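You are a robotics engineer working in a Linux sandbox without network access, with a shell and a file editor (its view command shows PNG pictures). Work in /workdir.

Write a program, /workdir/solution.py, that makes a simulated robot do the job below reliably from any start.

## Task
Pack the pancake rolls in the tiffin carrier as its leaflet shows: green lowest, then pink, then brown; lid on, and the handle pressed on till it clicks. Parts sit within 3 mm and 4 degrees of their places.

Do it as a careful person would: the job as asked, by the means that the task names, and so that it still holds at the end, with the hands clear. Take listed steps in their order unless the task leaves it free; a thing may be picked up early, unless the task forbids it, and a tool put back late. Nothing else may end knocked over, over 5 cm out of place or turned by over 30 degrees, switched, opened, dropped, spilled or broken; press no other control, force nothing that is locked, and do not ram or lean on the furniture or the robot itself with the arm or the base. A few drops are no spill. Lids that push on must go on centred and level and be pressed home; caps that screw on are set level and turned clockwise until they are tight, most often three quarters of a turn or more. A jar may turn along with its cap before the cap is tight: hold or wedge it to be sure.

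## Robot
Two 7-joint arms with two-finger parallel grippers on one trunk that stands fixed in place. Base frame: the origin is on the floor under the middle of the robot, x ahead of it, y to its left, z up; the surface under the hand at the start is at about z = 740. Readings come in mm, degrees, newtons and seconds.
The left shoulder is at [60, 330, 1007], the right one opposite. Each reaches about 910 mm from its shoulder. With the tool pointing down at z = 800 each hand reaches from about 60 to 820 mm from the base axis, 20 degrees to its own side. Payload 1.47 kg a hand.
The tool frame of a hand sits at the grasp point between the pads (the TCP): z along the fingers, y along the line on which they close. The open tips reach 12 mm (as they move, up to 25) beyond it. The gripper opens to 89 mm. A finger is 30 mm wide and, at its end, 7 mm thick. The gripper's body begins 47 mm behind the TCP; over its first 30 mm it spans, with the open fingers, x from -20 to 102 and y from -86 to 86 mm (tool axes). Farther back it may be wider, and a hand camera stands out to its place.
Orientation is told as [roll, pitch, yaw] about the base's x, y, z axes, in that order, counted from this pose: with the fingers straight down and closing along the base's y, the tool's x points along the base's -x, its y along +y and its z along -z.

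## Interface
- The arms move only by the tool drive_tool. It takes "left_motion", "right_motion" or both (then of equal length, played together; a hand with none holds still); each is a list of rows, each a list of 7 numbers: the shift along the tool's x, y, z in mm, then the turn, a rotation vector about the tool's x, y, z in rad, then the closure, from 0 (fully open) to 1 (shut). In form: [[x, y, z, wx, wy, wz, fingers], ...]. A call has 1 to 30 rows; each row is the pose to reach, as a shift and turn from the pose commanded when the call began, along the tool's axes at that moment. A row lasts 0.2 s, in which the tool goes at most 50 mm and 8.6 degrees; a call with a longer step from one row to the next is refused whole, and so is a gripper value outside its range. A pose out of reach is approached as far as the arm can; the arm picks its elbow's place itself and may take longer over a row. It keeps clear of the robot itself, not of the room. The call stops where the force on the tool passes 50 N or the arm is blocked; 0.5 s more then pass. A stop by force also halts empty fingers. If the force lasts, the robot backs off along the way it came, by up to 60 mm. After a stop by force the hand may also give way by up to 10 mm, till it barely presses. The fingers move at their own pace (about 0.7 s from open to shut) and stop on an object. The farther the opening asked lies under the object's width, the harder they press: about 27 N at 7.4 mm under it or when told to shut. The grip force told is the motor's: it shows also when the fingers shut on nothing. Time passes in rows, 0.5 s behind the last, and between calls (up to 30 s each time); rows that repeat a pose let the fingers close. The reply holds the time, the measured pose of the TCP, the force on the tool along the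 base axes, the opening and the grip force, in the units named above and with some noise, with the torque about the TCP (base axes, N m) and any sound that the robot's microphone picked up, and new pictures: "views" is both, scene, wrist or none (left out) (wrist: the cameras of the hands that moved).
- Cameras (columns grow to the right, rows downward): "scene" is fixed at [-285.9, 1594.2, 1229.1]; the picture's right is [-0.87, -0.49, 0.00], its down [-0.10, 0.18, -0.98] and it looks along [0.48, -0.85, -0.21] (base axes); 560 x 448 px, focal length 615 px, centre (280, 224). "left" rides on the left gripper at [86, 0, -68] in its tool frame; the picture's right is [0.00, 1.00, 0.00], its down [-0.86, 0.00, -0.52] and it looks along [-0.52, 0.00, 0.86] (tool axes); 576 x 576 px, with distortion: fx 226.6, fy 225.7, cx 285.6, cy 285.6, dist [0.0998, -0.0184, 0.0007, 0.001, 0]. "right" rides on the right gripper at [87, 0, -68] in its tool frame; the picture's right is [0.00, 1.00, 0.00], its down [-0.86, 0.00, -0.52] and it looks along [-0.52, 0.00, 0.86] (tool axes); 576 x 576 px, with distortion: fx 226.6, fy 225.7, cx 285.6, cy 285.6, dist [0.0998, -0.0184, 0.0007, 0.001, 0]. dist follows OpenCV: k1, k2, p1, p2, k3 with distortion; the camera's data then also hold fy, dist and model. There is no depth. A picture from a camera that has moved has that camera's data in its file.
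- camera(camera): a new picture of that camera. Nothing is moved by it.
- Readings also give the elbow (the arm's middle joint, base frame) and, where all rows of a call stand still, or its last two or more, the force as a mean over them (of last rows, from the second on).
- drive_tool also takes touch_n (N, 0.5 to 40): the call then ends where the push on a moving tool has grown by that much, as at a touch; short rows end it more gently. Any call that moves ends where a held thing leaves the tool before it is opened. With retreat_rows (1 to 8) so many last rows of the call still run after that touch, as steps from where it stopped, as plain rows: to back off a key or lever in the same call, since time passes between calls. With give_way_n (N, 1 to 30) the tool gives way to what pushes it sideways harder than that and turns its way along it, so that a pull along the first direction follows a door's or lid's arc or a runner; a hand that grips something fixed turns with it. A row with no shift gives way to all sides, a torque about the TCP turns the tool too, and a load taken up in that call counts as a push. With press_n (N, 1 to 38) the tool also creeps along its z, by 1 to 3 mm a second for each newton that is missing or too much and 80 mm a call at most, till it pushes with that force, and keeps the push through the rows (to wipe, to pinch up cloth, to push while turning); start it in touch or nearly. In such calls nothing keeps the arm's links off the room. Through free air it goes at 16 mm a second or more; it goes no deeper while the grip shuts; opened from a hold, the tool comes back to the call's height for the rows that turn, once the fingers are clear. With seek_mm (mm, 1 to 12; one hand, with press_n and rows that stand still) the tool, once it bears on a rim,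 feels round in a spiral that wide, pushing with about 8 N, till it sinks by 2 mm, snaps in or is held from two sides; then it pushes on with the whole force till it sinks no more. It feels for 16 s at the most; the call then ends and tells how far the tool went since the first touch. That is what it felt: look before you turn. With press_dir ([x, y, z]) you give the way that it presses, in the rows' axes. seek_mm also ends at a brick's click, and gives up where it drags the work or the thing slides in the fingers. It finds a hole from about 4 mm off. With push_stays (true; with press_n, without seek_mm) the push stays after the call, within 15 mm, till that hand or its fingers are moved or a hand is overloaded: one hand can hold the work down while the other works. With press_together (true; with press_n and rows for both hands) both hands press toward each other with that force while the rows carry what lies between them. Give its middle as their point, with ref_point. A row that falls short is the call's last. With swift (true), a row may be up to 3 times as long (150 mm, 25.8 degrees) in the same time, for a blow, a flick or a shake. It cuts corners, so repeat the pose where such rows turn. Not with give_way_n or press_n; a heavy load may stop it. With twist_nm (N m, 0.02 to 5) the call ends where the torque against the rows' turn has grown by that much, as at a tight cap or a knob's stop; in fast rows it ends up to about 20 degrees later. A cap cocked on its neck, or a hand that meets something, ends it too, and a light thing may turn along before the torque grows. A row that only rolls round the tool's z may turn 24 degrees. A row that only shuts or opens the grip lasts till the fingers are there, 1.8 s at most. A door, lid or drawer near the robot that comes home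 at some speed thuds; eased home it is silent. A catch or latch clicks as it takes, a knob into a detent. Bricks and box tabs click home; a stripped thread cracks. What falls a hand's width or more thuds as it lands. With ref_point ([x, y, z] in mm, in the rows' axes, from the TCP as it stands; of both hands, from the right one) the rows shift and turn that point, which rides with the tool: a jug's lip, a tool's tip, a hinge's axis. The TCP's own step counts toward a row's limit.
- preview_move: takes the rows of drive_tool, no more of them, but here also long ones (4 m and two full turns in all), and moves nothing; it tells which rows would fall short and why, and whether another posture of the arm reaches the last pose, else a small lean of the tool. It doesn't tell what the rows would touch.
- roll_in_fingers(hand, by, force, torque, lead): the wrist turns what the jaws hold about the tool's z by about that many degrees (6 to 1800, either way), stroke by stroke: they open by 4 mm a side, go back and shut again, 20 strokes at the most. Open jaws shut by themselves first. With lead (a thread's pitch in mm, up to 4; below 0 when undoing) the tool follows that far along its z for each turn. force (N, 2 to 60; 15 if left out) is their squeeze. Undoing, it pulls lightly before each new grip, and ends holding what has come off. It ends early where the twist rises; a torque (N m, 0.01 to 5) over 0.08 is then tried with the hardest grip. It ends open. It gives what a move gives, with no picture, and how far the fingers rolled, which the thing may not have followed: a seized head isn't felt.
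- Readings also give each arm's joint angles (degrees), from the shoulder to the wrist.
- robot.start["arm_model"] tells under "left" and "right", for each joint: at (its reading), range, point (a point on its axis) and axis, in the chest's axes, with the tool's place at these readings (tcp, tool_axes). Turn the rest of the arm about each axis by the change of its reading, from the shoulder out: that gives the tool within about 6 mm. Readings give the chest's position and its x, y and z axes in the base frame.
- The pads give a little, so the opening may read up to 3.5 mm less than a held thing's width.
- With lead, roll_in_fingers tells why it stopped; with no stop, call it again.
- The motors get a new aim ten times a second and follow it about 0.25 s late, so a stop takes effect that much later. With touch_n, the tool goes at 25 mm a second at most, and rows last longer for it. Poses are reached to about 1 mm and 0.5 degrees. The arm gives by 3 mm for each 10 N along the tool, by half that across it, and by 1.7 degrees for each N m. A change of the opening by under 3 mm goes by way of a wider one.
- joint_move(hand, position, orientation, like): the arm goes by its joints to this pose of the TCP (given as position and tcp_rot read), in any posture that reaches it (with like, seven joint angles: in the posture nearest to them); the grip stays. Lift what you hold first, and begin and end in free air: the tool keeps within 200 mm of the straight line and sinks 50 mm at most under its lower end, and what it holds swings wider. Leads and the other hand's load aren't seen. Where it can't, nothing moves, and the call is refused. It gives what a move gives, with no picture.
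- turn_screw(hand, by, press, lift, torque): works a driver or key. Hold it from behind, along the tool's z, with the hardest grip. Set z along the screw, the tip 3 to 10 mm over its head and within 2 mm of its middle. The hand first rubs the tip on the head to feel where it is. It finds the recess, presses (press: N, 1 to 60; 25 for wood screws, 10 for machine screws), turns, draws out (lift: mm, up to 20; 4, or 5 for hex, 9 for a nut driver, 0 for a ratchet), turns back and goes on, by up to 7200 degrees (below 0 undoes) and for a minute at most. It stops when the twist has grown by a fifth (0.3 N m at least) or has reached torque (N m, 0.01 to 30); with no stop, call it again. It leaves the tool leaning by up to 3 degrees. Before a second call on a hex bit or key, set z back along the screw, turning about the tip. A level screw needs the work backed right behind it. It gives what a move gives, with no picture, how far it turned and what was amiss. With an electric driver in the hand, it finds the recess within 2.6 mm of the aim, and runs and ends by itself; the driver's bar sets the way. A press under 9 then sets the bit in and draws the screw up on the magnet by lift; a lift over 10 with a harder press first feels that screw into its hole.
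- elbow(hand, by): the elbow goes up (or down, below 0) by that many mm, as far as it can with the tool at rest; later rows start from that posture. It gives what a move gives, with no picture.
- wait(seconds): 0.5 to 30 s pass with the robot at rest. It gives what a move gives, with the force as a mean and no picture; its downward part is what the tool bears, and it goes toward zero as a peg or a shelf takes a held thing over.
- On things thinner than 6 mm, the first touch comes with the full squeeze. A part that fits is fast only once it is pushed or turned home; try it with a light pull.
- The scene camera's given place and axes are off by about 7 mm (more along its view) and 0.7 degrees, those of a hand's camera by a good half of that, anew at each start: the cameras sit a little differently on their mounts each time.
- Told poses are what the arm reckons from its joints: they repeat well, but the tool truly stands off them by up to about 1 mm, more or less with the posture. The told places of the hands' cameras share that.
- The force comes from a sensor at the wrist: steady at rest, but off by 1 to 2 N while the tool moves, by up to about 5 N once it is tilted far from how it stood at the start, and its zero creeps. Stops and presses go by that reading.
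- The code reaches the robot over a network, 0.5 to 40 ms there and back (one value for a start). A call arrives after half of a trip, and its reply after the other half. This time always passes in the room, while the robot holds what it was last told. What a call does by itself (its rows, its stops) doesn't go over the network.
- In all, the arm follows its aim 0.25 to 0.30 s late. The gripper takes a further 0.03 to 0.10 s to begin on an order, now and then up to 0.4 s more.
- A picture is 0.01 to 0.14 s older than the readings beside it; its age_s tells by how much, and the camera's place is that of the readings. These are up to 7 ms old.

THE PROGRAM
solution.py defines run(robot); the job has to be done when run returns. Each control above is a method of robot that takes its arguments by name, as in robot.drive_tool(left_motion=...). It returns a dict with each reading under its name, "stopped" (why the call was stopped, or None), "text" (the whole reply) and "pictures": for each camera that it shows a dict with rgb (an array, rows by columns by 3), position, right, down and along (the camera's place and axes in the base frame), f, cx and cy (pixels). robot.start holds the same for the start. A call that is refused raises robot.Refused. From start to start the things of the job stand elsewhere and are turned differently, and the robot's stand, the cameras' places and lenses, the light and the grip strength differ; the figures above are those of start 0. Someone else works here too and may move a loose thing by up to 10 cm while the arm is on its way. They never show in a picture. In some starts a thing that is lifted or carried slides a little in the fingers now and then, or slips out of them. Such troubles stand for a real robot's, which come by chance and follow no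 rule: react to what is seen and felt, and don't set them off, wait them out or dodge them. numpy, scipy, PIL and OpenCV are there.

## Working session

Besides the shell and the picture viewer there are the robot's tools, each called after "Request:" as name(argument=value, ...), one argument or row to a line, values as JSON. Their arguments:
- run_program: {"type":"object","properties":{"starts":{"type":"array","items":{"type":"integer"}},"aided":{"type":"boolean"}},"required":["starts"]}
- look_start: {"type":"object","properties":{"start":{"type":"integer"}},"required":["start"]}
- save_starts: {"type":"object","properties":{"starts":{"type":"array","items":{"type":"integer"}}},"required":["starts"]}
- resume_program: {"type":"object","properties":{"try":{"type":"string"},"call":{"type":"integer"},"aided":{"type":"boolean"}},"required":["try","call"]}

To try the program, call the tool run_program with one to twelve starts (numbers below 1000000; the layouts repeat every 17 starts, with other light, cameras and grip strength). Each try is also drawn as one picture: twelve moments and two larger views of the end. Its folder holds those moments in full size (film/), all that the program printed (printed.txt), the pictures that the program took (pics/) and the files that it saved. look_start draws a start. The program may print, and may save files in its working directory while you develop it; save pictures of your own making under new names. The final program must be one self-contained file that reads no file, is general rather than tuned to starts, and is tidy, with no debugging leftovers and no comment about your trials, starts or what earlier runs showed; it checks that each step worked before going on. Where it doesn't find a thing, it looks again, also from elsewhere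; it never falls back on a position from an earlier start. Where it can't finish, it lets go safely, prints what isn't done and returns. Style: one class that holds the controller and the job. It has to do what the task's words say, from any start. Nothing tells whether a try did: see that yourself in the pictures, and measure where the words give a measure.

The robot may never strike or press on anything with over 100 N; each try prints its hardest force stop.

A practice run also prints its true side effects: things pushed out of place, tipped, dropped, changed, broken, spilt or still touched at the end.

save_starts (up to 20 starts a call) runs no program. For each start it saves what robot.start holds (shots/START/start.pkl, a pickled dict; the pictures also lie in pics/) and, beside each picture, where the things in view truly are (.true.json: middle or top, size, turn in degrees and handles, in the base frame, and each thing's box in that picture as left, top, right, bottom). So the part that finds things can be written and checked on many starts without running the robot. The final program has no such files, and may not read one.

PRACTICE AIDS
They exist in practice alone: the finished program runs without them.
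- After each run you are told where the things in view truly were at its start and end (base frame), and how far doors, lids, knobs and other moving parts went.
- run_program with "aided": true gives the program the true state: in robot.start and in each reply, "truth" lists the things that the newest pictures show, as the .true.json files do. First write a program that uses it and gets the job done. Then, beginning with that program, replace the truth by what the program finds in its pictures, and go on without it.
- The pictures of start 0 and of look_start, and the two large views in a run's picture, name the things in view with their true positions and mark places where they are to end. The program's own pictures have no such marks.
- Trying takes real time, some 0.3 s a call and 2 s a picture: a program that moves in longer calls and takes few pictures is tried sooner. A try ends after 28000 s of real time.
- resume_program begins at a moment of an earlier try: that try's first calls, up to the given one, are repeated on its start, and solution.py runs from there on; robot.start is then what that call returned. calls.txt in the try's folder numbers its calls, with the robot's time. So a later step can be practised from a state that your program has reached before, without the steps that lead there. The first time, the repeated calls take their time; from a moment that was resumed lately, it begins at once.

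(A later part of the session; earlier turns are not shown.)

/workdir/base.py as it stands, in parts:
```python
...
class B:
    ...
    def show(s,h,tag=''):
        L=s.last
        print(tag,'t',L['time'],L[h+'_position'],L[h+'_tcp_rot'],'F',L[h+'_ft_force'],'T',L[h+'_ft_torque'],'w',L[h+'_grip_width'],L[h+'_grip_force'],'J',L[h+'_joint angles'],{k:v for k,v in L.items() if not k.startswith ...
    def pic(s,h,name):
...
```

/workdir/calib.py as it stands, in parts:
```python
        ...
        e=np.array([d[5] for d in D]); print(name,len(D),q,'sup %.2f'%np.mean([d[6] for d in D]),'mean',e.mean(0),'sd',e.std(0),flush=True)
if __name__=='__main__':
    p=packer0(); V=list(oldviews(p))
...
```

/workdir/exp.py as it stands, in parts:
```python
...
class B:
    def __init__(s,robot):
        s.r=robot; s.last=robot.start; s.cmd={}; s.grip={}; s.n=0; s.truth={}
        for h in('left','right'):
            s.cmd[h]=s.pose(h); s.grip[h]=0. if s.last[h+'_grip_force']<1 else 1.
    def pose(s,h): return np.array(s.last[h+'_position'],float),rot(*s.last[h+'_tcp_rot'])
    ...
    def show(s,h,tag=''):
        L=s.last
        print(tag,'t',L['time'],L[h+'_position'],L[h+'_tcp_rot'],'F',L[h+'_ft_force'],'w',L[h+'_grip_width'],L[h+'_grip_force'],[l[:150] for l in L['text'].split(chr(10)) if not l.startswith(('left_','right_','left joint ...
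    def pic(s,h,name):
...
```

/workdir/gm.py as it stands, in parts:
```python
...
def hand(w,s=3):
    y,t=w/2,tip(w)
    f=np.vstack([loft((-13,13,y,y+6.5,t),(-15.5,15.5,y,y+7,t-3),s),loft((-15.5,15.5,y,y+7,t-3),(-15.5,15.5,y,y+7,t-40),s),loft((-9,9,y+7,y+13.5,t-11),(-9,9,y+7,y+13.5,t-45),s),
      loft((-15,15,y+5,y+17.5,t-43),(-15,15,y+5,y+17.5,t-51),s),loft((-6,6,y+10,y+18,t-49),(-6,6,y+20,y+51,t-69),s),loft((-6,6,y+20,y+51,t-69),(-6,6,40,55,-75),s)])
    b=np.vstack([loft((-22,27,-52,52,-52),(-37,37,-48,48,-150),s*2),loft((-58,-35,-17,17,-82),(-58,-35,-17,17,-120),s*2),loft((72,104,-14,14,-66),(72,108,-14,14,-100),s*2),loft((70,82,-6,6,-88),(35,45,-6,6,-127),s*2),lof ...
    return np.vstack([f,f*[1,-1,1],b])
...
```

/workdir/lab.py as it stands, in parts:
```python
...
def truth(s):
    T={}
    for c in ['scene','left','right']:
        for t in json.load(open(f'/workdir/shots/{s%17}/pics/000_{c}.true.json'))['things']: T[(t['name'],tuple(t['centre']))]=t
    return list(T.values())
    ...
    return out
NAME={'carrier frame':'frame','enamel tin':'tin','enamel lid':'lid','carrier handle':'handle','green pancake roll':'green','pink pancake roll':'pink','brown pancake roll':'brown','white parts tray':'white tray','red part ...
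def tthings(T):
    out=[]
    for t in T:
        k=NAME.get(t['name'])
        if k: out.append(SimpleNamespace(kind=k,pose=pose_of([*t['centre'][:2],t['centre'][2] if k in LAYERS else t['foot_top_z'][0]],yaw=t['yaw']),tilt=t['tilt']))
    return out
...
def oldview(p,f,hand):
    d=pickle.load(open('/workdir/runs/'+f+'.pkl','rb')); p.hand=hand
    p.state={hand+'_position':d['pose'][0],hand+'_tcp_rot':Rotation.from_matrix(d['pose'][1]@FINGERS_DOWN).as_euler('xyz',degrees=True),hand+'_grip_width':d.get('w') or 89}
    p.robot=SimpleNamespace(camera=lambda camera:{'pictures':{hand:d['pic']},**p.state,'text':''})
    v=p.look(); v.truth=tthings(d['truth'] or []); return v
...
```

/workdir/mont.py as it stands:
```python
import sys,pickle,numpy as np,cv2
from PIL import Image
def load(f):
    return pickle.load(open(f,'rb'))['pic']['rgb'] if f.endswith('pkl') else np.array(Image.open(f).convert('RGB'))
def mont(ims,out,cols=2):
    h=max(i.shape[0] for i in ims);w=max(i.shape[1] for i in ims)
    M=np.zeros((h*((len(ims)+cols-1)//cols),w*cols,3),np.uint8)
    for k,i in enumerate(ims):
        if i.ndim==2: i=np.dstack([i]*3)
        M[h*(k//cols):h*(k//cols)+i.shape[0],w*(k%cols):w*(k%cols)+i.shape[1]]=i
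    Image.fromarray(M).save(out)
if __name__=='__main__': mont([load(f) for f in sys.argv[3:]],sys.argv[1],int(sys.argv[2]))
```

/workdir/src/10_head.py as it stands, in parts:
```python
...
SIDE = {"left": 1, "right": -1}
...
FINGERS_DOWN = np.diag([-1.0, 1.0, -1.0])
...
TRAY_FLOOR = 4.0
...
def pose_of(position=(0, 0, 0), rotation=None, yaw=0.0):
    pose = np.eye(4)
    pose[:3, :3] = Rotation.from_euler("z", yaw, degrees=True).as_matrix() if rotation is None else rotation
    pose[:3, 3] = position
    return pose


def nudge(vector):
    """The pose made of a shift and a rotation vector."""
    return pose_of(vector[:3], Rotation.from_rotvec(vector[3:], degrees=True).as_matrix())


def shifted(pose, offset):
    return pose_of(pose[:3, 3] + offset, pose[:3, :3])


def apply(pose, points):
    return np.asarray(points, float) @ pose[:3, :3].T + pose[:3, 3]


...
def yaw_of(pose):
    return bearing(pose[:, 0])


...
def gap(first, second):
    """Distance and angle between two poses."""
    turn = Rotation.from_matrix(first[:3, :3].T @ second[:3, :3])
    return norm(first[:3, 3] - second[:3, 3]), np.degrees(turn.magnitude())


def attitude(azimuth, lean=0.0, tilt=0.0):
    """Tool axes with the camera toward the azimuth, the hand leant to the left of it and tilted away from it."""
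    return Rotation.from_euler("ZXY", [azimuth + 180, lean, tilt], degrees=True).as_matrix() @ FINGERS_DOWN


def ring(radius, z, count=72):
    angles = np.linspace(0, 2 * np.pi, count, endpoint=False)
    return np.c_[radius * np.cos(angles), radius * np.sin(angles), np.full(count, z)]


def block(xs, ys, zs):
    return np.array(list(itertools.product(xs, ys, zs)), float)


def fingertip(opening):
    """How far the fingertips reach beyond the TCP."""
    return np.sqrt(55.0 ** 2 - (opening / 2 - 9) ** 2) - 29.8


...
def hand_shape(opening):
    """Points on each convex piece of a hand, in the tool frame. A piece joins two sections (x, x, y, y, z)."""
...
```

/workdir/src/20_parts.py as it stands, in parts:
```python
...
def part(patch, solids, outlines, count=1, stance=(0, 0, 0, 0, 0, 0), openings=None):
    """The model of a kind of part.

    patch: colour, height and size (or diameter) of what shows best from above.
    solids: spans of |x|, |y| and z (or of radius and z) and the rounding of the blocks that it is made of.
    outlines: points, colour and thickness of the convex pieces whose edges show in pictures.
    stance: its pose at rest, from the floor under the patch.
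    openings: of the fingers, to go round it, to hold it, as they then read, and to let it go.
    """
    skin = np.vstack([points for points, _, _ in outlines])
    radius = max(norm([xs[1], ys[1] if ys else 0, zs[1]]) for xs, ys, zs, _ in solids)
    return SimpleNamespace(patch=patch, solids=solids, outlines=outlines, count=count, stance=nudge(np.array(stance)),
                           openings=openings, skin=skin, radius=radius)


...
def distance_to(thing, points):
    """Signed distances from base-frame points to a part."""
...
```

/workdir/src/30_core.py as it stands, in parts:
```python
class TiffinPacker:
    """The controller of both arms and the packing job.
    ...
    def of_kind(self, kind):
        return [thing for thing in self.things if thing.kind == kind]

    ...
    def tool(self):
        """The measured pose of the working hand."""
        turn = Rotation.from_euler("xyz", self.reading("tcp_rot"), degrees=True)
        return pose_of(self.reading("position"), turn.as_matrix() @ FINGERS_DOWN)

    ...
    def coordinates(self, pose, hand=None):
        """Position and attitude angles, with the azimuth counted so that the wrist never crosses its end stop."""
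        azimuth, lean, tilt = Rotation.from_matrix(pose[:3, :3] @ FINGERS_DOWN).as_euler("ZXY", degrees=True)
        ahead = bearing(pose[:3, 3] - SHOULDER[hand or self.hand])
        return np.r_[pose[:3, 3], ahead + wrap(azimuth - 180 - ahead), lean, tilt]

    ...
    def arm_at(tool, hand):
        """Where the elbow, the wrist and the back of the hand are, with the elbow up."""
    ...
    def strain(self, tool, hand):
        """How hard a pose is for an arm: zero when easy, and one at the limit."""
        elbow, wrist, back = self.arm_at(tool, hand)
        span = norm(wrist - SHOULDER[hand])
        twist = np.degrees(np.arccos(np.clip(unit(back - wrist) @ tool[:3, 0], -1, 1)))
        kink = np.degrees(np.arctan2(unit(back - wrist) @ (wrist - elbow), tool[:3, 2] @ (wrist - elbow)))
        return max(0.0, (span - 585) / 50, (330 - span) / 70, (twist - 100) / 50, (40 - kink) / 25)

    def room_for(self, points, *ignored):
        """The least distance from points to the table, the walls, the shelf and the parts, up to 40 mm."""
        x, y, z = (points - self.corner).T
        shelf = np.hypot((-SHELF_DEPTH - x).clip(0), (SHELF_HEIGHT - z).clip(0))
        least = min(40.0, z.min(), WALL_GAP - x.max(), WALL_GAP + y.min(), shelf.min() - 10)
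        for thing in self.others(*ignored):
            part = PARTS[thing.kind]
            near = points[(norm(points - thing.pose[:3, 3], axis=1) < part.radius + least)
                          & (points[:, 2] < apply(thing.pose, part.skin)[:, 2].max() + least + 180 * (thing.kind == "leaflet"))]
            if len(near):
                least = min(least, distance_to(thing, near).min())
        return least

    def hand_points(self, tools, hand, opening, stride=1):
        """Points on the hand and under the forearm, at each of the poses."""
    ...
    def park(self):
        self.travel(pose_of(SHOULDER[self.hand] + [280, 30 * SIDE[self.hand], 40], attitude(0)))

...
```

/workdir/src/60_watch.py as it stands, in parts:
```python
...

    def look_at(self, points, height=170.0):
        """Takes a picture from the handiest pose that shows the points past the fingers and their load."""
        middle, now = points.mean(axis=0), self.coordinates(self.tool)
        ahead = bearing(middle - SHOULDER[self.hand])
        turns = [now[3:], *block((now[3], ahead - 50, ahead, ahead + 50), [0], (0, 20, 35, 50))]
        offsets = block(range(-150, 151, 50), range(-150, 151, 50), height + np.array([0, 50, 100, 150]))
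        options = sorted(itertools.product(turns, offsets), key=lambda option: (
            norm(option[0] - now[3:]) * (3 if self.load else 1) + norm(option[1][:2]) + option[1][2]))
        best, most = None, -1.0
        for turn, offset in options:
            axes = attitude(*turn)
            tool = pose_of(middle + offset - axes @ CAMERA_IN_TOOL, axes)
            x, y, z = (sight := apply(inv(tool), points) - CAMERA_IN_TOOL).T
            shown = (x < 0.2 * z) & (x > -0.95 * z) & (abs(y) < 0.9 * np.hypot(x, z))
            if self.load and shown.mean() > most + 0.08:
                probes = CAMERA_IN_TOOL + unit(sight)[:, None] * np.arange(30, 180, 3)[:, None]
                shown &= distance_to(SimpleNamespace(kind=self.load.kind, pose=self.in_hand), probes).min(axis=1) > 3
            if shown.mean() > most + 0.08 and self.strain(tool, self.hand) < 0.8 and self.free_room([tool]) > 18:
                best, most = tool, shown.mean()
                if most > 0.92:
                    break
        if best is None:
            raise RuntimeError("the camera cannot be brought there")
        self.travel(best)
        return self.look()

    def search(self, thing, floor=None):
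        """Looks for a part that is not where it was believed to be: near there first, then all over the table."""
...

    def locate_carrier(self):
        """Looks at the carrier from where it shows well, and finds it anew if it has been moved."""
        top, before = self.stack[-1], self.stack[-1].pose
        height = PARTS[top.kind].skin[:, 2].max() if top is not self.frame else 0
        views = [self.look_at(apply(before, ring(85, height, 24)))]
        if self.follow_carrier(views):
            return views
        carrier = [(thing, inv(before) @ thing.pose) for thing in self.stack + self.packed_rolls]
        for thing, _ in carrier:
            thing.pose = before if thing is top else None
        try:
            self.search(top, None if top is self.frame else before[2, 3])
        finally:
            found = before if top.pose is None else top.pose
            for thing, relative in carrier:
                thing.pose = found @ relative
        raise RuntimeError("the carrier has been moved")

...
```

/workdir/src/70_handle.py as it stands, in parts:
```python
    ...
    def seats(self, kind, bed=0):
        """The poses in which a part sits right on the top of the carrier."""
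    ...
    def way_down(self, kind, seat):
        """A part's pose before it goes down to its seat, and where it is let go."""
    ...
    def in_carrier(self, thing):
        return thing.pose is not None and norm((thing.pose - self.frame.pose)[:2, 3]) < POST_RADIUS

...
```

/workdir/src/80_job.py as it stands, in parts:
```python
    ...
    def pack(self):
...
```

```bash
cd /workdir && wc -l src/*.py && grep -n "on_table\|def others\|def find_table" src/*.py && tail -5 src/80_job.py && sed -n 14,50p src/10_head.py
```

```text
  178 src/10_head.py
  135 src/20_parts.py
  169 src/30_core.py
   76 src/40_look.py
  187 src/50_find.py
  111 src/60_watch.py
  211 src/70_handle.py
   92 src/80_job.py
 1159 total
src/30_core.py:16:        self.on_table = np.zeros(MAP.shape[:2], bool)
src/30_core.py:29:    def others(self, *these):
src/50_find.py:20:    def others(self, *these):
src/50_find.py:136:    def find_table(self, views):
src/50_find.py:140:        self.on_table[rows[0]:rows[-1], columns[0]:columns[-1]] = True
src/50_find.py:150:        match = self.from_above(views, colour, (floor or TABLE_Z + 2) + height) * self.on_table
        self.park()


def run(robot):
    TiffinPacker(robot).pack()
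from scipy.spatial.transform import Rotation

# The robot.
SIDE = {"left": 1, "right": -1}
SHOULDER = {hand: np.array([60.0, 330.0 * side, 1007.0]) for hand, side in SIDE.items()}
FINGERS_DOWN = np.diag([-1.0, 1.0, -1.0])
FULL_OPENING = 89.0
CAMERA_IN_TOOL = np.array([86.0, 0.0, -68.0])
UP = np.array([0.0, 0.0, 1.0])

# The parts. A part's x axis is its long one. Its origin is under its middle, but a roll's is in its middle.
TABLE_Z = 740.0
TRAY_FLOOR = 4.0
BASE_HEIGHT = 5.0
POST_RADIUS = 80.8
POST_HEIGHT = 180.0
TIN_HEIGHT = 45.0
TIN_FLOOR = 4.0
BED_PITCH = 42.0
ROLL_MIDDLE = 12.0
LID_PLUG = 7.0
GRIP_HEIGHT = 58.5
SOCKET_DEPTH = 18.0
LEAFLET_LEAN = 24.0
LAYERS = ("green", "pink", "brown")

# How far a believed pose may be off, along and about a part's own axes.
RESTING = (8, 8, 1, 0.3, 0.3, 8)
LOOSE = (4, 4, 3, 3, 3, 4)

# The places of the table that are searched.
MAP_STEP = 2.5
MAP = np.stack(np.meshgrid(np.arange(180, 1150, MAP_STEP), np.arange(-750, 700, MAP_STEP), 0.0, indexing="ij"), -1)[:, :, 0]


def pose_of(position=(0, 0, 0), rotation=None, yaw=0.0):
    pose = np.eye(4)
```

```bash
cd /workdir && cat > ed.py <<'E'
def sub(f,*pairs):
    import glob
    f=glob.glob(f'/workdir/src/{f}*')[0]; s=open(f).read()
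    for a,b in zip(pairs[::2],pairs[1::2]):
        assert s.count(a)==1,(f,s.count(a),a)
        s=s.replace(a,b)
    open(f,'w').write(s)
def meth(f,name,new):
    import glob,re
    f=glob.glob(f'/workdir/src/{f}*')[0]; s=open(f).read()
    m=re.search(r'(    @\w+\n)?    def '+name+r'\(.*?(?=\n    def |\n    @|\n    # ---|\n\ndef |\Z)',s,re.S); assert m,name
    open(f,'w').write(s[:m.start()]+new.lstrip('\n')+s[m.end()+(0 if new else 1):])
E
python - <<'E'
from ed import *
sub('10','''UP = np.array([0.0, 0.0, 1.0])
''','''UPPER_ARM, FOREARM, WRIST_OFFSET, HAND_LENGTH = 298.0, 351.0, 76.0, 247.0
HOVER = 60.0
UP = np.array([0.0, 0.0, 1.0])

# The room, counted from the table's far right corner.
TABLE_Z = 740.0
WALL_GAP = 40.0
SHELF_DEPTH, SHELF_HEIGHT = 200.0, 465.0
''','''TABLE_Z = 740.0
TRAY_FLOOR''','TRAY_FLOOR','TIN_FLOOR = 4.0\n','TIN_FLOOR = 4.0\nLUG_HEIGHT = 41.0\n',
'''def apply(''','''def backed_off(tool, distance):
    return shifted(tool, -distance * tool[:3, 2])


def upright(pose):
    return pose_of(pose[:3, 3], yaw=yaw_of(pose))


def among(thing, things):
    return any(thing is other for other in things)


def apply(''')
meth('50','others','')
sub('60','def look_at(self, points, height=170.0):','def look_at(self, points, height=170.0, axes=None):',
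'''        middle, now = points.mean(axis=0), self.coordinates(self.tool)
''','''        middle = points.mean(axis=0)
        now = self.coordinates(pose_of(middle, self.tool[:3, :3] if axes is None else axes))
''','def locate_carrier(self):','def locate_carrier(self, axes=None):','ring(85, height, 24)))]','ring(85, height, 24)), axes=axes)]')
sub('30','''            part = PARTS[thing.kind]
            near = points[(norm(points - thing.pose[:3, 3], axis=1) < part.radius + least)
                          & (points[:, 2] < apply(thing.pose, part.skin)[:, 2].max() + least + 180 * (thing.kind == "leaflet"))]
''','''            corners = apply(thing.pose, PARTS[thing.kind].corners)
            near = points[points[:, 2] < corners[:, 2].max() + abs(least)]
            near = near[((near > corners.min(axis=0) - abs(least)) & (near < corners.max(axis=0) + abs(least))).all(axis=1)]
''')
sub('20','''    radius = max(norm([xs[1], ys[1] if ys else 0, zs[1]]) for xs, ys, zs, _ in solids)
''','''    radius = max(norm([xs[1], ys[1] if ys else 0, zs[1]]) for xs, ys, zs, _ in solids)
    corners = np.vstack([block((-xs[1], xs[1]), (-(ys or xs)[1], (ys or xs)[1]), zs) for xs, ys, zs, _ in solids])
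''','radius=radius)','radius=radius, corners=corners)')
E
cat > plansim.py <<'E'
"""Kinematic dry run of the job on the true layouts (no pictures)."""
from lab import *
import time
class Fake:
    class Refused(Exception): pass
    def __init__(s):
        s.T={h:pose_of([430,175*SIDE[h],1050],attitude(0)) for h in SIDE}; s.w={h:89. for h in SIDE}; s.n=0; s.start=s.rep()
    def rep(s):
        d={'stopped':None,'text':'heard: snap'}
        for h in SIDE: d.update({h+'_position':s.T[h][:3,3],h+'_tcp_rot':Rotation.from_matrix(s.T[h][:3,:3]@FINGERS_DOWN).as_euler('xyz',degrees=True),h+'_grip_width':s.w[h],h+'_grip_force':1.,h+'_ft_force':[0,0,0],h+'_ft_torque':[0,0,0],h+'_elbow':TiffinPacker.arm_at(s.T[h],h)[0]})
        return d
    def drive_tool(s,**k):
        s.n+=1
        for h in SIDE:
            if h+'_motion' in k:
                r=np.array(k[h+'_motion'][-1]); s.T[h]=s.T[h]@nudge(np.r_[r[:3],np.degrees(r[3:6])]); s.w[h]=max(89*(1-r[6]),s.minw)
        return s.rep()
    minw=0
def world(s,rng=None):
    TT=[t for t in tthings(truth(s)) if 'tray' not in t.kind]
    c=np.mean([t.pose[:3,3] for t in TT if t.kind in('tin','lid')],0)
    dx=50 if c[0]>655 else 0; dy=round((c[1]-370)/50)*50
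    TT+=[SimpleNamespace(kind='red tray',pose=pose_of([*c[:2],740],yaw=yaw_of([t for t in TT if t.kind=='lid'][0].pose))),SimpleNamespace(kind='leaflet',pose=pose_of([810+dx,-79+dy,740],yaw=-90)@PARTS['leaflet'].stance)]
    TT+=[t for t in tthings(truth(s)) if t.kind=='white tray'] or [SimpleNamespace(kind='white tray',pose=pose_of([618+dx,-220+dy,740],yaw=-90))]
    return TT,np.array([995+dx*.7,-530+dy,740.])
class Dry(TiffinPacker):
    def survey(p):
        for p.hand in SIDE: p.park()
    def look(p): p.pics+=1; return SimpleNamespace(tool=p.tool)
    def fit(p,thing,*a,**k): thing.pose=thing.pose.copy(); return 1.
    def notice_changes(p,*a): pass
    def pull_test(p,*a): return True
    def pick_up(p,thing,hand,grip):
        p.robot.minw=PARTS[thing.kind].openings[2]
        p.log.append('%s/%s %s %.1f'%(thing.kind[:2],hand[0],p.coordinates(thing.pose@grip,hand)[3:].round().astype(int).tolist(),p.cost)); super().pick_up(thing,hand,grip)
    def fetch(p,thing,plan): p.cost=plan[0]; return super().fetch(thing,plan)
    def let_go(p):
        l=p.load; super().let_go()
        if p.in_carrier(l): l.pose=min([q for b in(-1,0,1) for q in p.seats(l.kind,b)],key=lambda q:sum(gap(q,l.pose)))
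        else: l.pose[2,3]=740+PARTS[l.kind].stance[2,3]
if __name__=='__main__':
  for s in map(int,sys.argv[1:]):
    t0=time.time(); p=Dry(Fake()); p.things,p.corner=world(s); p.frame=p.of_kind('frame')[0]; p.stack=[p.frame]; p.pics=0; p.log=[]
    print('start',s,p.frame.pose[:2,3],round(yaw_of(p.frame.pose))); p.pack(); print('  ',' | '.join(p.log).replace(', ',',')); print('   pics',p.pics,'calls',p.robot.n,'t %.0f'%(time.time()-t0),flush=True)
E
export OMP_NUM_THREADS=1 OPENBLAS_NUM_THREADS=1; (timeout 500 python plansim.py 0 1 > /tmp/c1.txt 2>&1 & timeout 500 python plansim.py 16 13 >/tmp/c2.txt 2>&1; wait); cat /tmp/c1.txt /tmp/c2.txt | uniq -c
```

```text
      1 start 0 [485.  60.] -86
      1 Traceback (most recent call last):
      1   File "/workdir/plansim.py", line 44, in <module>
      1     print('start',s,p.frame.pose[:2,3],round(yaw_of(p.frame.pose))); p.pack(); print('  ',' | '.join(p.log).replace(', ',',')); print('   pics',p.pics,'calls',p.robot.n,'t %.0f'%(time.time()-t0),flush=True)
      1                                                                      ~~~~~~^^
      1   File "<string>", line 1167, in pack
      1   File "<string>", line 1156, in complete
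      1   File "<string>", line 1124, in add_part
      1   File "<string>", line 929, in best_grip
      1   File "<string>", line 930, in <genexpr>
      1   File "<string>", line 328, in grips
      1 TypeError: block() missing 1 required positional argument: 'zs'
      1 start 16 [744.  51.] 178
     15 Once more: the green had to be laid elsewhere first.
      1 Not done: green, tin, pink, tin, brown, lid, handle (too many attempts went wrong).
      1    ti/l [51,0,20] 0.2 | gr/l [-23,-16,10] 7.5 | gr/r [6,0,10] inf | gr/r [104,0,10] inf | gr/l [-92,0,10] inf | gr/l [-92,0,10] inf | gr/l [-92,0,10] inf | gr/l [-92,0,10] inf | gr/l [-92,0,10] inf | gr/l [-92,0,10] inf | gr/l [-92,0,10] inf | gr/l [-92,0,10] inf | gr/l [-92,0,10] inf | gr/l [-92,0,10] inf | gr/l [-92,0,10] inf | gr/l [-92,0,10] inf | gr/l [-92,0,10] inf
      1    pics 55 calls 179 t 76
      1 start 13 [416. -36.] -95
      1 Traceback (most recent call last):
      1   File "/workdir/plansim.py", line 44, in <module>
      1     print('start',s,p.frame.pose[:2,3],round(yaw_of(p.frame.pose))); p.pack(); print('  ',' | '.join(p.log).replace(', ',',')); print('   pics',p.pics,'calls',p.robot.n,'t %.0f'%(time.time()-t0),flush=True)
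      1                                                                      ~~~~~~^^
      1   File "<string>", line 1167, in pack
      1   File "<string>", line 1156, in complete
      1   File "<string>", line 1124, in add_part
      1   File "<string>", line 929, in best_grip
      1   File "<string>", line 930, in <genexpr>
      1   File "<string>", line 328, in grips
      1 TypeError: block() missing 1 required positional argument: 'zs'
```

```bash
cd /workdir && python - <<'E'
from ed import *
sub('10','''def block(xs, ys, zs):
    return np.array(list(itertools.product(xs, ys, zs)), float)''','''def block(*values):
    """All combinations of the values, one in each row."""
    return np.array(list(itertools.product(*values)), float)''')
E
cat > t5.py <<'E'
from plansim import *
p=Dry(Fake()); p.things,p.corner=world(16); p.frame=p.of_kind('frame')[0]
tin=p.of_kind('tin')[0]; p.stack=[p.frame,tin]
tilts=[-30,-22,-10,0,10,18,24,30,36,42,48]
for lvl in (0,1,2):
  tin.pose=p.frame.pose@pose_of((5+45*lvl)*UP)
  seat=[q for q in p.seats('green',1) if yaw_of(q)<0][0]; print('level',lvl,seat[:3,3],tilts,'tin/frame/strain')
  for lean in (0,5,9,13,16,20,25):
    row=[]
    for tilt in tilts:
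        axes=attitude(0,lean,tilt); g=pose_of(axes[:,2]*(min(3,11.5-abs(tilt)*.22-lean*.38)-fingertip(25.3)),axes)
        above,down=(q@g for q in p.way_down('green',seat)); T=[down,shifted(down,(above-down)[:3,3]/3),above]
        P=p.hand_points(T,'left',29)
        row.append('%4.1f/%5.1f/%3.1f'%(distance_to(tin,P).min(),distance_to(p.frame,P).min(),max(p.strain(t,'left') for t in T)))
    print('%2d'%lean,' '.join(row))
E
python t5.py
```

```text
level 0 [702.03  52.47 761.  ] [-30, -22, -10, 0, 10, 18, 24, 30, 36, 42, 48] tin/frame/strain
 0 -1.4/  6.3/2.3 -1.3/ -0.7/1.9 -1.5/ -1.4/1.4 -0.9/ -1.7/1.1 -1.5/ -1.4/0.8 -1.4/ -1.4/0.5 -1.3/ -0.7/0.4 -1.4/  4.8/0.3 -1.4/  6.9/0.2 -1.5/  9.8/0.1 -1.3/ 10.3/0.1
 5 -1.5/  8.3/2.6 -0.8/ -0.3/2.3 -0.4/ -1.7/1.9 -0.1/ -1.7/1.5 -0.4/ -1.8/1.2 -0.7/ -1.6/1.0 -1.0/ -0.4/0.8 -1.5/  4.8/0.7 -1.4/ 10.7/0.6 -1.5/ 11.0/0.5 -1.4/ 11.3/0.4
 9 -0.8/  9.0/3.0 -0.7/ -0.9/2.7  0.2/ -1.5/2.2  0.7/ -1.7/1.9  0.2/ -1.4/1.6 -0.1/ -1.1/1.3 -0.9/ -0.7/1.2 -0.8/  5.6/1.0 -1.2/ 11.2/0.9 -1.5/ 11.1/0.8 -1.5/ 10.9/0.7
13 -0.8/ 11.1/3.3 -0.8/  5.3/3.0  0.4/ -0.6/2.6  1.6/ -1.1/2.3  0.4/ -0.6/1.9 -0.9/  4.8/1.7 -0.8/  5.7/1.5 -0.8/  8.5/1.3 -0.9/ 11.0/1.2 -1.1/ 10.9/1.0 -1.5/ 10.6/0.9
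16 -0.8/ 11.1/3.5 -0.7/ 10.3/3.3 -0.6/ -0.6/2.9  1.5/ -0.6/2.5 -0.6/ -0.6/2.2 -0.7/  5.7/1.9 -0.7/ 10.8/1.8 -0.8/ 11.1/1.6 -0.9/ 10.9/1.4 -1.1/ 10.7/1.3 -1.6/ 10.3/1.1
20 -0.7/ 11.0/3.9 -0.6/ 11.2/3.6 -0.5/ -0.2/3.2  0.2/ -0.7/2.9 -0.5/ -0.2/2.6 -0.6/  7.7/2.3 -0.6/ 11.2/2.1 -0.7/ 11.0/1.9 -0.9/ 10.8/1.7 -1.2/ 10.5/1.5 -1.8/ 10.0/1.4
25 -0.7/ 11.0/4.3 -0.5/ 11.2/4.1 -0.3/ -0.5/3.7 -0.3/ -1.4/3.4 -0.3/ -0.5/3.0 -0.4/  5.0/2.8 -0.5/ 11.2/2.5 -0.7/ 11.0/2.3 -0.9/ 10.7/2.1 -1.2/ 10.2/1.9 -1.8/  9.6/1.7
level 1 [702.03  52.47 806.  ] [-30, -22, -10, 0, 10, 18, 24, 30, 36, 42, 48] tin/frame/strain
 0 -1.4/  6.3/2.3 -1.3/ -0.7/2.0 -1.5/ -1.4/1.6 -0.9/ -1.7/1.2 -1.5/ -1.4/0.9 -1.4/ -0.7/0.6 -1.3/ -0.7/0.5 -1.4/  4.8/0.4 -1.4/  6.9/0.2 -1.5/  9.8/0.2 -1.3/ 10.3/0.1
 5 -1.5/  8.3/2.7 -0.8/ -0.3/2.4 -0.4/ -1.5/2.0 -0.1/ -1.6/1.7 -0.4/ -1.6/1.3 -0.7/ -0.5/1.1 -1.0/ -0.4/0.9 -1.5/  4.8/0.8 -1.4/ 10.7/0.6 -1.5/ 11.0/0.5 -1.4/ 11.3/0.4
 9 -0.8/  9.0/3.1 -0.7/ -0.9/2.8  0.2/ -1.5/2.4  0.7/ -1.5/2.0  0.2/ -1.4/1.7 -0.1/ -1.1/1.4 -0.9/ -0.7/1.3 -0.8/  5.6/1.1 -1.2/ 11.8/0.9 -1.5/ 12.0/0.8 -1.5/ 12.4/0.7
13 -0.8/ 11.1/3.4 -0.8/  5.3/3.1  0.4/ -0.6/2.7  1.6/ -1.1/2.4  0.4/ -0.6/2.1 -0.9/  4.8/1.8 -0.8/  5.7/1.6 -0.8/  8.5/1.4 -0.9/ 13.0/1.2 -1.1/ 13.3/1.1 -1.5/ 13.8/0.9
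16 -0.8/ 13.9/3.6 -0.7/ 10.3/3.4 -0.6/ -0.6/3.0  1.5/ -0.6/2.7 -0.6/ -0.6/2.3 -0.7/  5.7/2.1 -0.7/ 10.8/1.9 -0.8/ 12.8/1.7 -0.9/ 14.1/1.5 -1.1/ 14.5/1.3 -1.6/ 15.0/1.1
20 -0.7/ 15.6/4.0 -0.6/ 12.3/3.7 -0.5/ -0.2/3.4  0.2/ -0.7/3.0 -0.5/ -0.2/2.7 -0.6/  7.7/2.4 -0.6/ 14.4/2.2 -0.7/ 15.6/2.0 -0.9/ 15.9/1.8 -1.2/ 16.3/1.6 -1.8/ 16.9/1.4
25 -0.7/ 18.2/4.4 -0.5/ 15.6/4.2 -0.3/  8.2/3.8 -0.3/  7.3/3.5 -0.3/  8.2/3.1 -0.4/ 11.7/2.9 -0.5/ 17.8/2.6 -0.7/ 18.2/2.4 -0.9/ 18.5/2.2 -1.2/ 19.0/1.9 -1.8/ 19.0/1.7
level 2 [702.03  52.47 851.  ] [-30, -22, -10, 0, 10, 18, 24, 30, 36, 42, 48] tin/frame/strain
 0 -1.4/  6.3/2.5 -1.3/  5.6/2.2 -1.5/ -1.1/1.8 -0.9/ -1.1/1.4 -1.5/ -1.1/1.1 -1.4/  2.1/0.8 -1.3/  6.3/0.7 -1.4/  6.3/0.5 -1.4/  6.9/0.4 -1.5/  9.8/0.3 -1.3/ 10.3/0.2
 5 -1.5/ 10.0/2.9 -0.8/  5.9/2.6 -0.4/ -0.8/2.2 -0.1/ -0.8/1.9 -0.4/ -0.8/1.5 -0.7/  2.9/1.3 -1.0/  7.6/1.1 -1.5/ 10.0/0.9 -1.4/ 10.7/0.7 -1.5/ 11.0/0.6 -1.4/ 11.3/0.5
 9 -0.8/ 11.7/3.2 -0.7/  7.5/3.0  0.2/  0.3/2.6  0.7/  0.1/2.2  0.2/  0.3/1.9 -0.1/  3.6/1.6 -0.9/  9.4/1.4 -0.8/ 11.7/1.2 -1.2/ 11.8/1.1 -1.5/ 12.0/0.9 -1.5/ 12.4/0.7
13 -0.8/ 12.8/3.5 -0.8/  8.8/3.3  0.4/  3.9/2.9  1.6/  4.2/2.6  0.4/  3.9/2.2 -0.9/  5.3/2.0 -0.8/ 10.7/1.8 -0.8/ 12.8/1.6 -0.9/ 13.0/1.4 -1.1/ 13.3/1.2 -1.5/ 13.8/1.0
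16 -0.8/ 13.9/3.8 -0.7/ 11.8/3.6 -0.6/  7.6/3.2  1.5/  8.0/2.8 -0.6/  7.6/2.5 -0.7/  9.4/2.2 -0.7/ 13.3/2.0 -0.8/ 13.9/1.8 -0.9/ 14.1/1.6 -1.1/ 14.5/1.4 -1.6/ 15.0/1.2
20 -0.7/ 15.6/4.1 -0.6/ 15.4/3.9 -0.5/ 13.6/3.5  0.2/ 13.2/3.2 -0.5/ 13.6/2.9 -0.6/ 15.2/2.6 -0.6/ 15.4/2.4 -0.7/ 15.6/2.1 -0.9/ 15.9/1.9 -1.2/ 16.3/1.7 -1.8/ 16.9/1.5
25 -0.7/ 18.2/4.5 -0.5/ 17.8/4.3 -0.3/ 17.2/4.0 -0.3/ 16.8/3.6 -0.3/ 17.2/3.3 -0.4/ 17.6/3.0 -0.5/ 18.0/2.8 -0.7/ 18.2/2.5 -0.9/ 18.5/2.3 -1.2/ 19.0/2.0 -1.8/ 19.0/1.8
```

```bash
cd /workdir && cat > t5.py <<'E'
from plansim import *
p=Dry(Fake()); p.things,p.corner=world(16); p.frame=p.of_kind('frame')[0]
tin=p.of_kind('tin')[0]; p.stack=[p.frame,tin]
tilts=[0,10,18,24,30,36,42]
S=PARTS['tin'].solids
tin.pose=p.frame.pose@pose_of((5)*UP)
seat=[q for q in p.seats('green',1) if yaw_of(q)<0][0]; print(tilts,'wall/ridge/nearest point to wall')
for lean in (0,5,9,13,16,20,25):
    row=[]
    for tilt in tilts:
        axes=attitude(0,lean,tilt); g=pose_of(axes[:,2]*(min(3,11.5-abs(tilt)*.22-lean*.38)-fingertip(25.3)),axes)
        above,down=(q@g for q in p.way_down('green',seat))
        P=apply(down,hand_shape(29).points)
        PARTS['tin'].solids=S[1:4]; a=distance_to(tin,P); PARTS['tin'].solids=S[4:]; b=distance_to(tin,P)
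        row.append('%4.1f/%4.1f %-14s'%(a.min(),b.min(),str(hand_shape(29).points[a.argmin()].round().astype(int).tolist()).replace(' ','')))
    print('%2d'%lean,' '.join(row))
E
python t5.py
```

```text
[0, 10, 18, 24, 30, 36, 42] wall/ridge/nearest point to wall
 0 -0.9/ 7.2 [-9,28,14]     -1.5/ 5.0 [-9,28,0]      -1.4/ 3.4 [-9,28,7]      -1.3/ 2.2 [-3,28,0]      -1.4/ 1.2 [-9,28,14]     -1.4/ 0.2 [-9,28,14]     -1.5/-0.1 [-9,28,14]    
 5 -0.1/ 5.4 [-9,28,14]     -0.4/ 3.2 [-9,28,14]     -0.7/ 1.5 [-9,28,14]     -1.0/ 0.3 [-9,28,0]      -1.5/-0.7 [-9,28,0]      -1.4/-0.7 [-9,28,7]      -1.5/-0.6 [-9,28,14]    
 9  0.7/ 3.9 [9,28,14]       0.2/ 1.7 [-9,28,14]     -0.1/ 0.1 [-9,28,14]     -0.4/-0.9 [-9,28,14]     -0.6/-0.8 [-9,28,14]     -1.2/-0.8 [-9,28,0]      -1.5/-0.9 [-9,28,7]     
13  1.6/ 2.5 [9,28,14]       1.0/ 0.4 [-9,28,14]      0.6/-0.9 [-9,28,14]      0.5/-0.8 [-9,28,14]      0.2/-0.8 [-9,28,14]     -0.1/-0.9 [-9,28,14]     -1.1/-1.1 [-9,28,0]     
16  2.4/ 1.5 [-9,28,14]      1.7/-0.6 [-9,28,14]      1.5/-0.7 [-9,28,14]      1.3/-0.7 [-9,28,14]      1.0/-0.8 [-9,28,14]      0.6/-0.9 [-9,28,14]     -0.0/-1.1 [-9,28,0]     
20  3.5/ 0.2 [9,28,14]       3.1/-0.5 [-9,28,14]      2.9/-0.6 [-9,28,14]      2.6/-0.6 [-9,28,14]      2.3/-0.7 [-9,28,14]      1.7/-0.9 [-9,28,14]      1.1/-1.2 [-9,28,14]    
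25  5.5/-0.3 [-9,28,14]      5.4/-0.3 [-9,28,14]      5.1/-0.4 [-9,28,14]      4.7/-0.5 [-9,28,14]      4.2/-0.7 [-9,28,14]      3.5/-0.9 [-9,28,14]     -0.6/-1.2 [-6,-66,-44]  
```

```bash
cd /workdir && tail -12 runs/006_start0/solution.py; sed 's/\["right.*//; s/\[\x27stopped.*//; s/(\x27carrier fram[^)]*),\? \?//' runs/006_start0/printed.txt | cut -c1-230; tail -25 runs/007_start0/solution.py | grep -n roll; sed 's/\["right.*//; s/\[\x27stopped.*//; s/(\x27carrier fram[^)]*),\? \?//' runs/007_start0/printed.txt | cut -c1-260 | head -10
```

```text
def run(robot):
    b=B(robot); h='right'
    print(att(0,25,10)[:,2])
    for w in(40,25.8,40,25.4,40,25,40,26.2,40,26.6,25.9,25.2,24.5,23.5,22.5,21.3,20,18.5):
        b.move(h,g=G(w)); print((w,b.last['right_grip_width'],b.last['time']),end=' ')
    print()
    sg=np.sign(att(0,25,10)[1,2])
    roll(b,h,(669,-110,756),-34,1,12*sg,745,'a')
    roll(b,h,(518,-206,756),19,-1,-12*sg,745,'b',w=26.4)
    roll(b,h,(587,-305,756),-20,0,0,745,'c',w=25,th=15)
    print(' '*1500)
[ 0.42261826 -0.1573787  -0.89253894]
(40, 40.6, 51.6) (25.8, 26.5, 52.6) (40, 40.6, 53.5) (25.4, 25.4, 54.5) (40, 40.6, 55.5) (25, 25.4, 56.5) (40, 40.6, 57.4) (26.2, 26.5, 58.4) (40, 40.6, 59.4) (26.6, 26.5, 60.3) (25.9, 26.5, 61.1) (25.2, 25.4, 62.4) (24.5, 25.4, 6
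grip t 74.0 [658.9, -108.0, 776.5] [-13.0, 24.6, 140.3] F [0.0, -0.5, -0.1] w 26.1 0.7 
up t 76.4 [658.9, -107.2, 969.8] [-13.0, 24.6, 140.4] F [0.2, -0.4, -0.5] w 26.1 1.0 
     [('green pancak', 669, -109, 948, 146, 1, 936, 961)]
down t 84.0 [474.0, 91.2, 789.1] [-12.8, 24.6, 178.6] F [0.6, 0.0, -0.1] w 26.1 0.2 
[473.5  92.9 784.4]
     [('enamel tin', 485, 58, 767, -88, 0, 745, 790), ('green pancak', 483, 96, 766, -176, 2, 753, 780)]
     [('enamel tin', 485, 58, 767, -88, 0, 745, 790), ('green pancak', 483, 96, 761, -176, 0, 749, 773)]
     [('enamel tin', 485, 58, 767, -88, 0, 745, 790), ('green pancak', 483, 96, 761, -176, 0, 749, 773)]
grip t 96.2 [507.7, -204.5, 776.2] [12.8, 24.4, -155.4] F [-0.8, 0.9, 1.7] w 27.3 0.6 
up t 98.5 [508.3, -205.5, 969.8] [13.0, 24.4, -155.4] F [0.2, -0.3, -0.3] w 26.9 0.0 
     [('pink pancake', 519, -208, 756, -160, 0, 744, 768)]
down t 106.0 [476.7, 24.4, 788.9] [13.1, 24.2, -170.6] F [0.3, -0.9, 0.2] w 26.9 0.1 
[477.1  21.7 784.4]
     [('enamel tin', 485, 58, 767, -88, 0, 745, 790), ('green pancak', 483, 96, 761, -176, 0, 749, 773)]
     [('enamel tin', 485, 58, 767, -88, 0, 745, 790), ('green pancak', 483, 96, 761, -176, 0, 749, 773)]
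     [('enamel tin', 485, 58, 767, -88, 0, 745, 790), ('green pancak', 483, 96, 761, -176, 0, 749, 773)]
grip t 117.4 [581.8, -303.3, 777.2] [0.0, 15.0, 160.2] F [0.2, -0.4, 0.2] w 25.4 1.0 
up t 119.8 [582.4, -303.6, 968.6] [0.0, 15.0, 160.2] F [0.2, -0.5, -0.7] w 25.4 1.2 
     [('brown pancak', 588, -306, 948, -20, 0, 935, 960)]
down t 129.1 [479.2, 56.4, 784.9] [-0.1, 15.0, -175.8] F [-0.2, 0.1, 0.4] w 25.4 1.0 
[479.1  57.6 786.2]
     [('enamel tin', 485, 58, 767, -88, 0, 745, 790), ('green pancak', 483, 96, 761, -176, 0, 749, 773), ('brown pancak', 485, 57, 764, 4, 1, 751, 777)]
     [('enamel tin', 485, 58, 767, -88, 0, 745, 790), ('green pancak', 482, 99, 761, -178, 0, 749, 773), ('brown pancak', 485, 57, 761, 4, 0, 749, 773)]
     [('enamel tin', 485, 58, 767, -88, 0, 745, 790), ('green pancak', 482, 99, 761, -178, 0, 749, 773), ('brown pancak', 485, 57, 761, 4, 0, 749, 773)]
                                                                                                                                                                                                                                      
5:    roll(b,h,(519,-208,756),20,-1,15,745,'b',w=22.8,sh=.5,th=22)
grip t 141.7 [509.1, -205.2, 776.7] [16.1, 21.1, -154.1] F [0.4, -0.2, -0.4] w 23.0 2.3 
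up t 144.8 [508.7, -207.3, 970.0] [16.1, 21.2, -154.1] F [0.3, -0.6, -0.6] w 23.0 1.4 
     [('pink pancake', 518, -210, 950, -160, 3, 937, 963)]
down t 152.9 [478.5, 20.1, 781.5] [16.2, 21.4, -169.9] F [1.0, -0.4, 0.4] w 23.0 1.3 ["stopped in row 17 (right hand): the force on the tool changed by as much as was asked; the commanded pose now lies on the row's line, as far along as "]
[478.2  21.5 784.6]
     [('enamel tin', 485, 58, 767, -88, 0, 745, 790), ('green pancak', 482, 99, 761, -178, 0, 749, 773), ('pink pancake', 487, 15, 761, -176, 4, 748, 774), ('brown pancak', 485, 57, 761, 4, 0, 749, 773)]
     [('enamel tin', 484, 58, 767, -88, 0, 745, 790), ('green pancak', 482, 99, 761, -178, 0, 749, 773), ('pink pancake', 487, 15, 761, -174, 1, 749, 774), ('brown pancak', 485, 58, 761, 2, 0, 749, 773)]
     [('enamel tin', 484, 57, 767, -88, 0, 745, 790), ('green pancak', 482, 98, 761, -178, 0, 749, 773), ('pink pancake', 486, 14, 761, -175, 1, 749, 774), ('brown pancak', 484, 60, 761, 0, 0, 749, 773)]
grip t 165.2 [488.9, 505.3, 788.7] [-0.4, 15.2, -134.9] F [-0.4, -0.3, 0.7] w 5.9 26.4 
lift t 168.8 [489.1, 504.7, 989.1] [-0.1, 14.9, -134.9] F [0.2, -0.2, -1.1] w 5.9 26.8 
```

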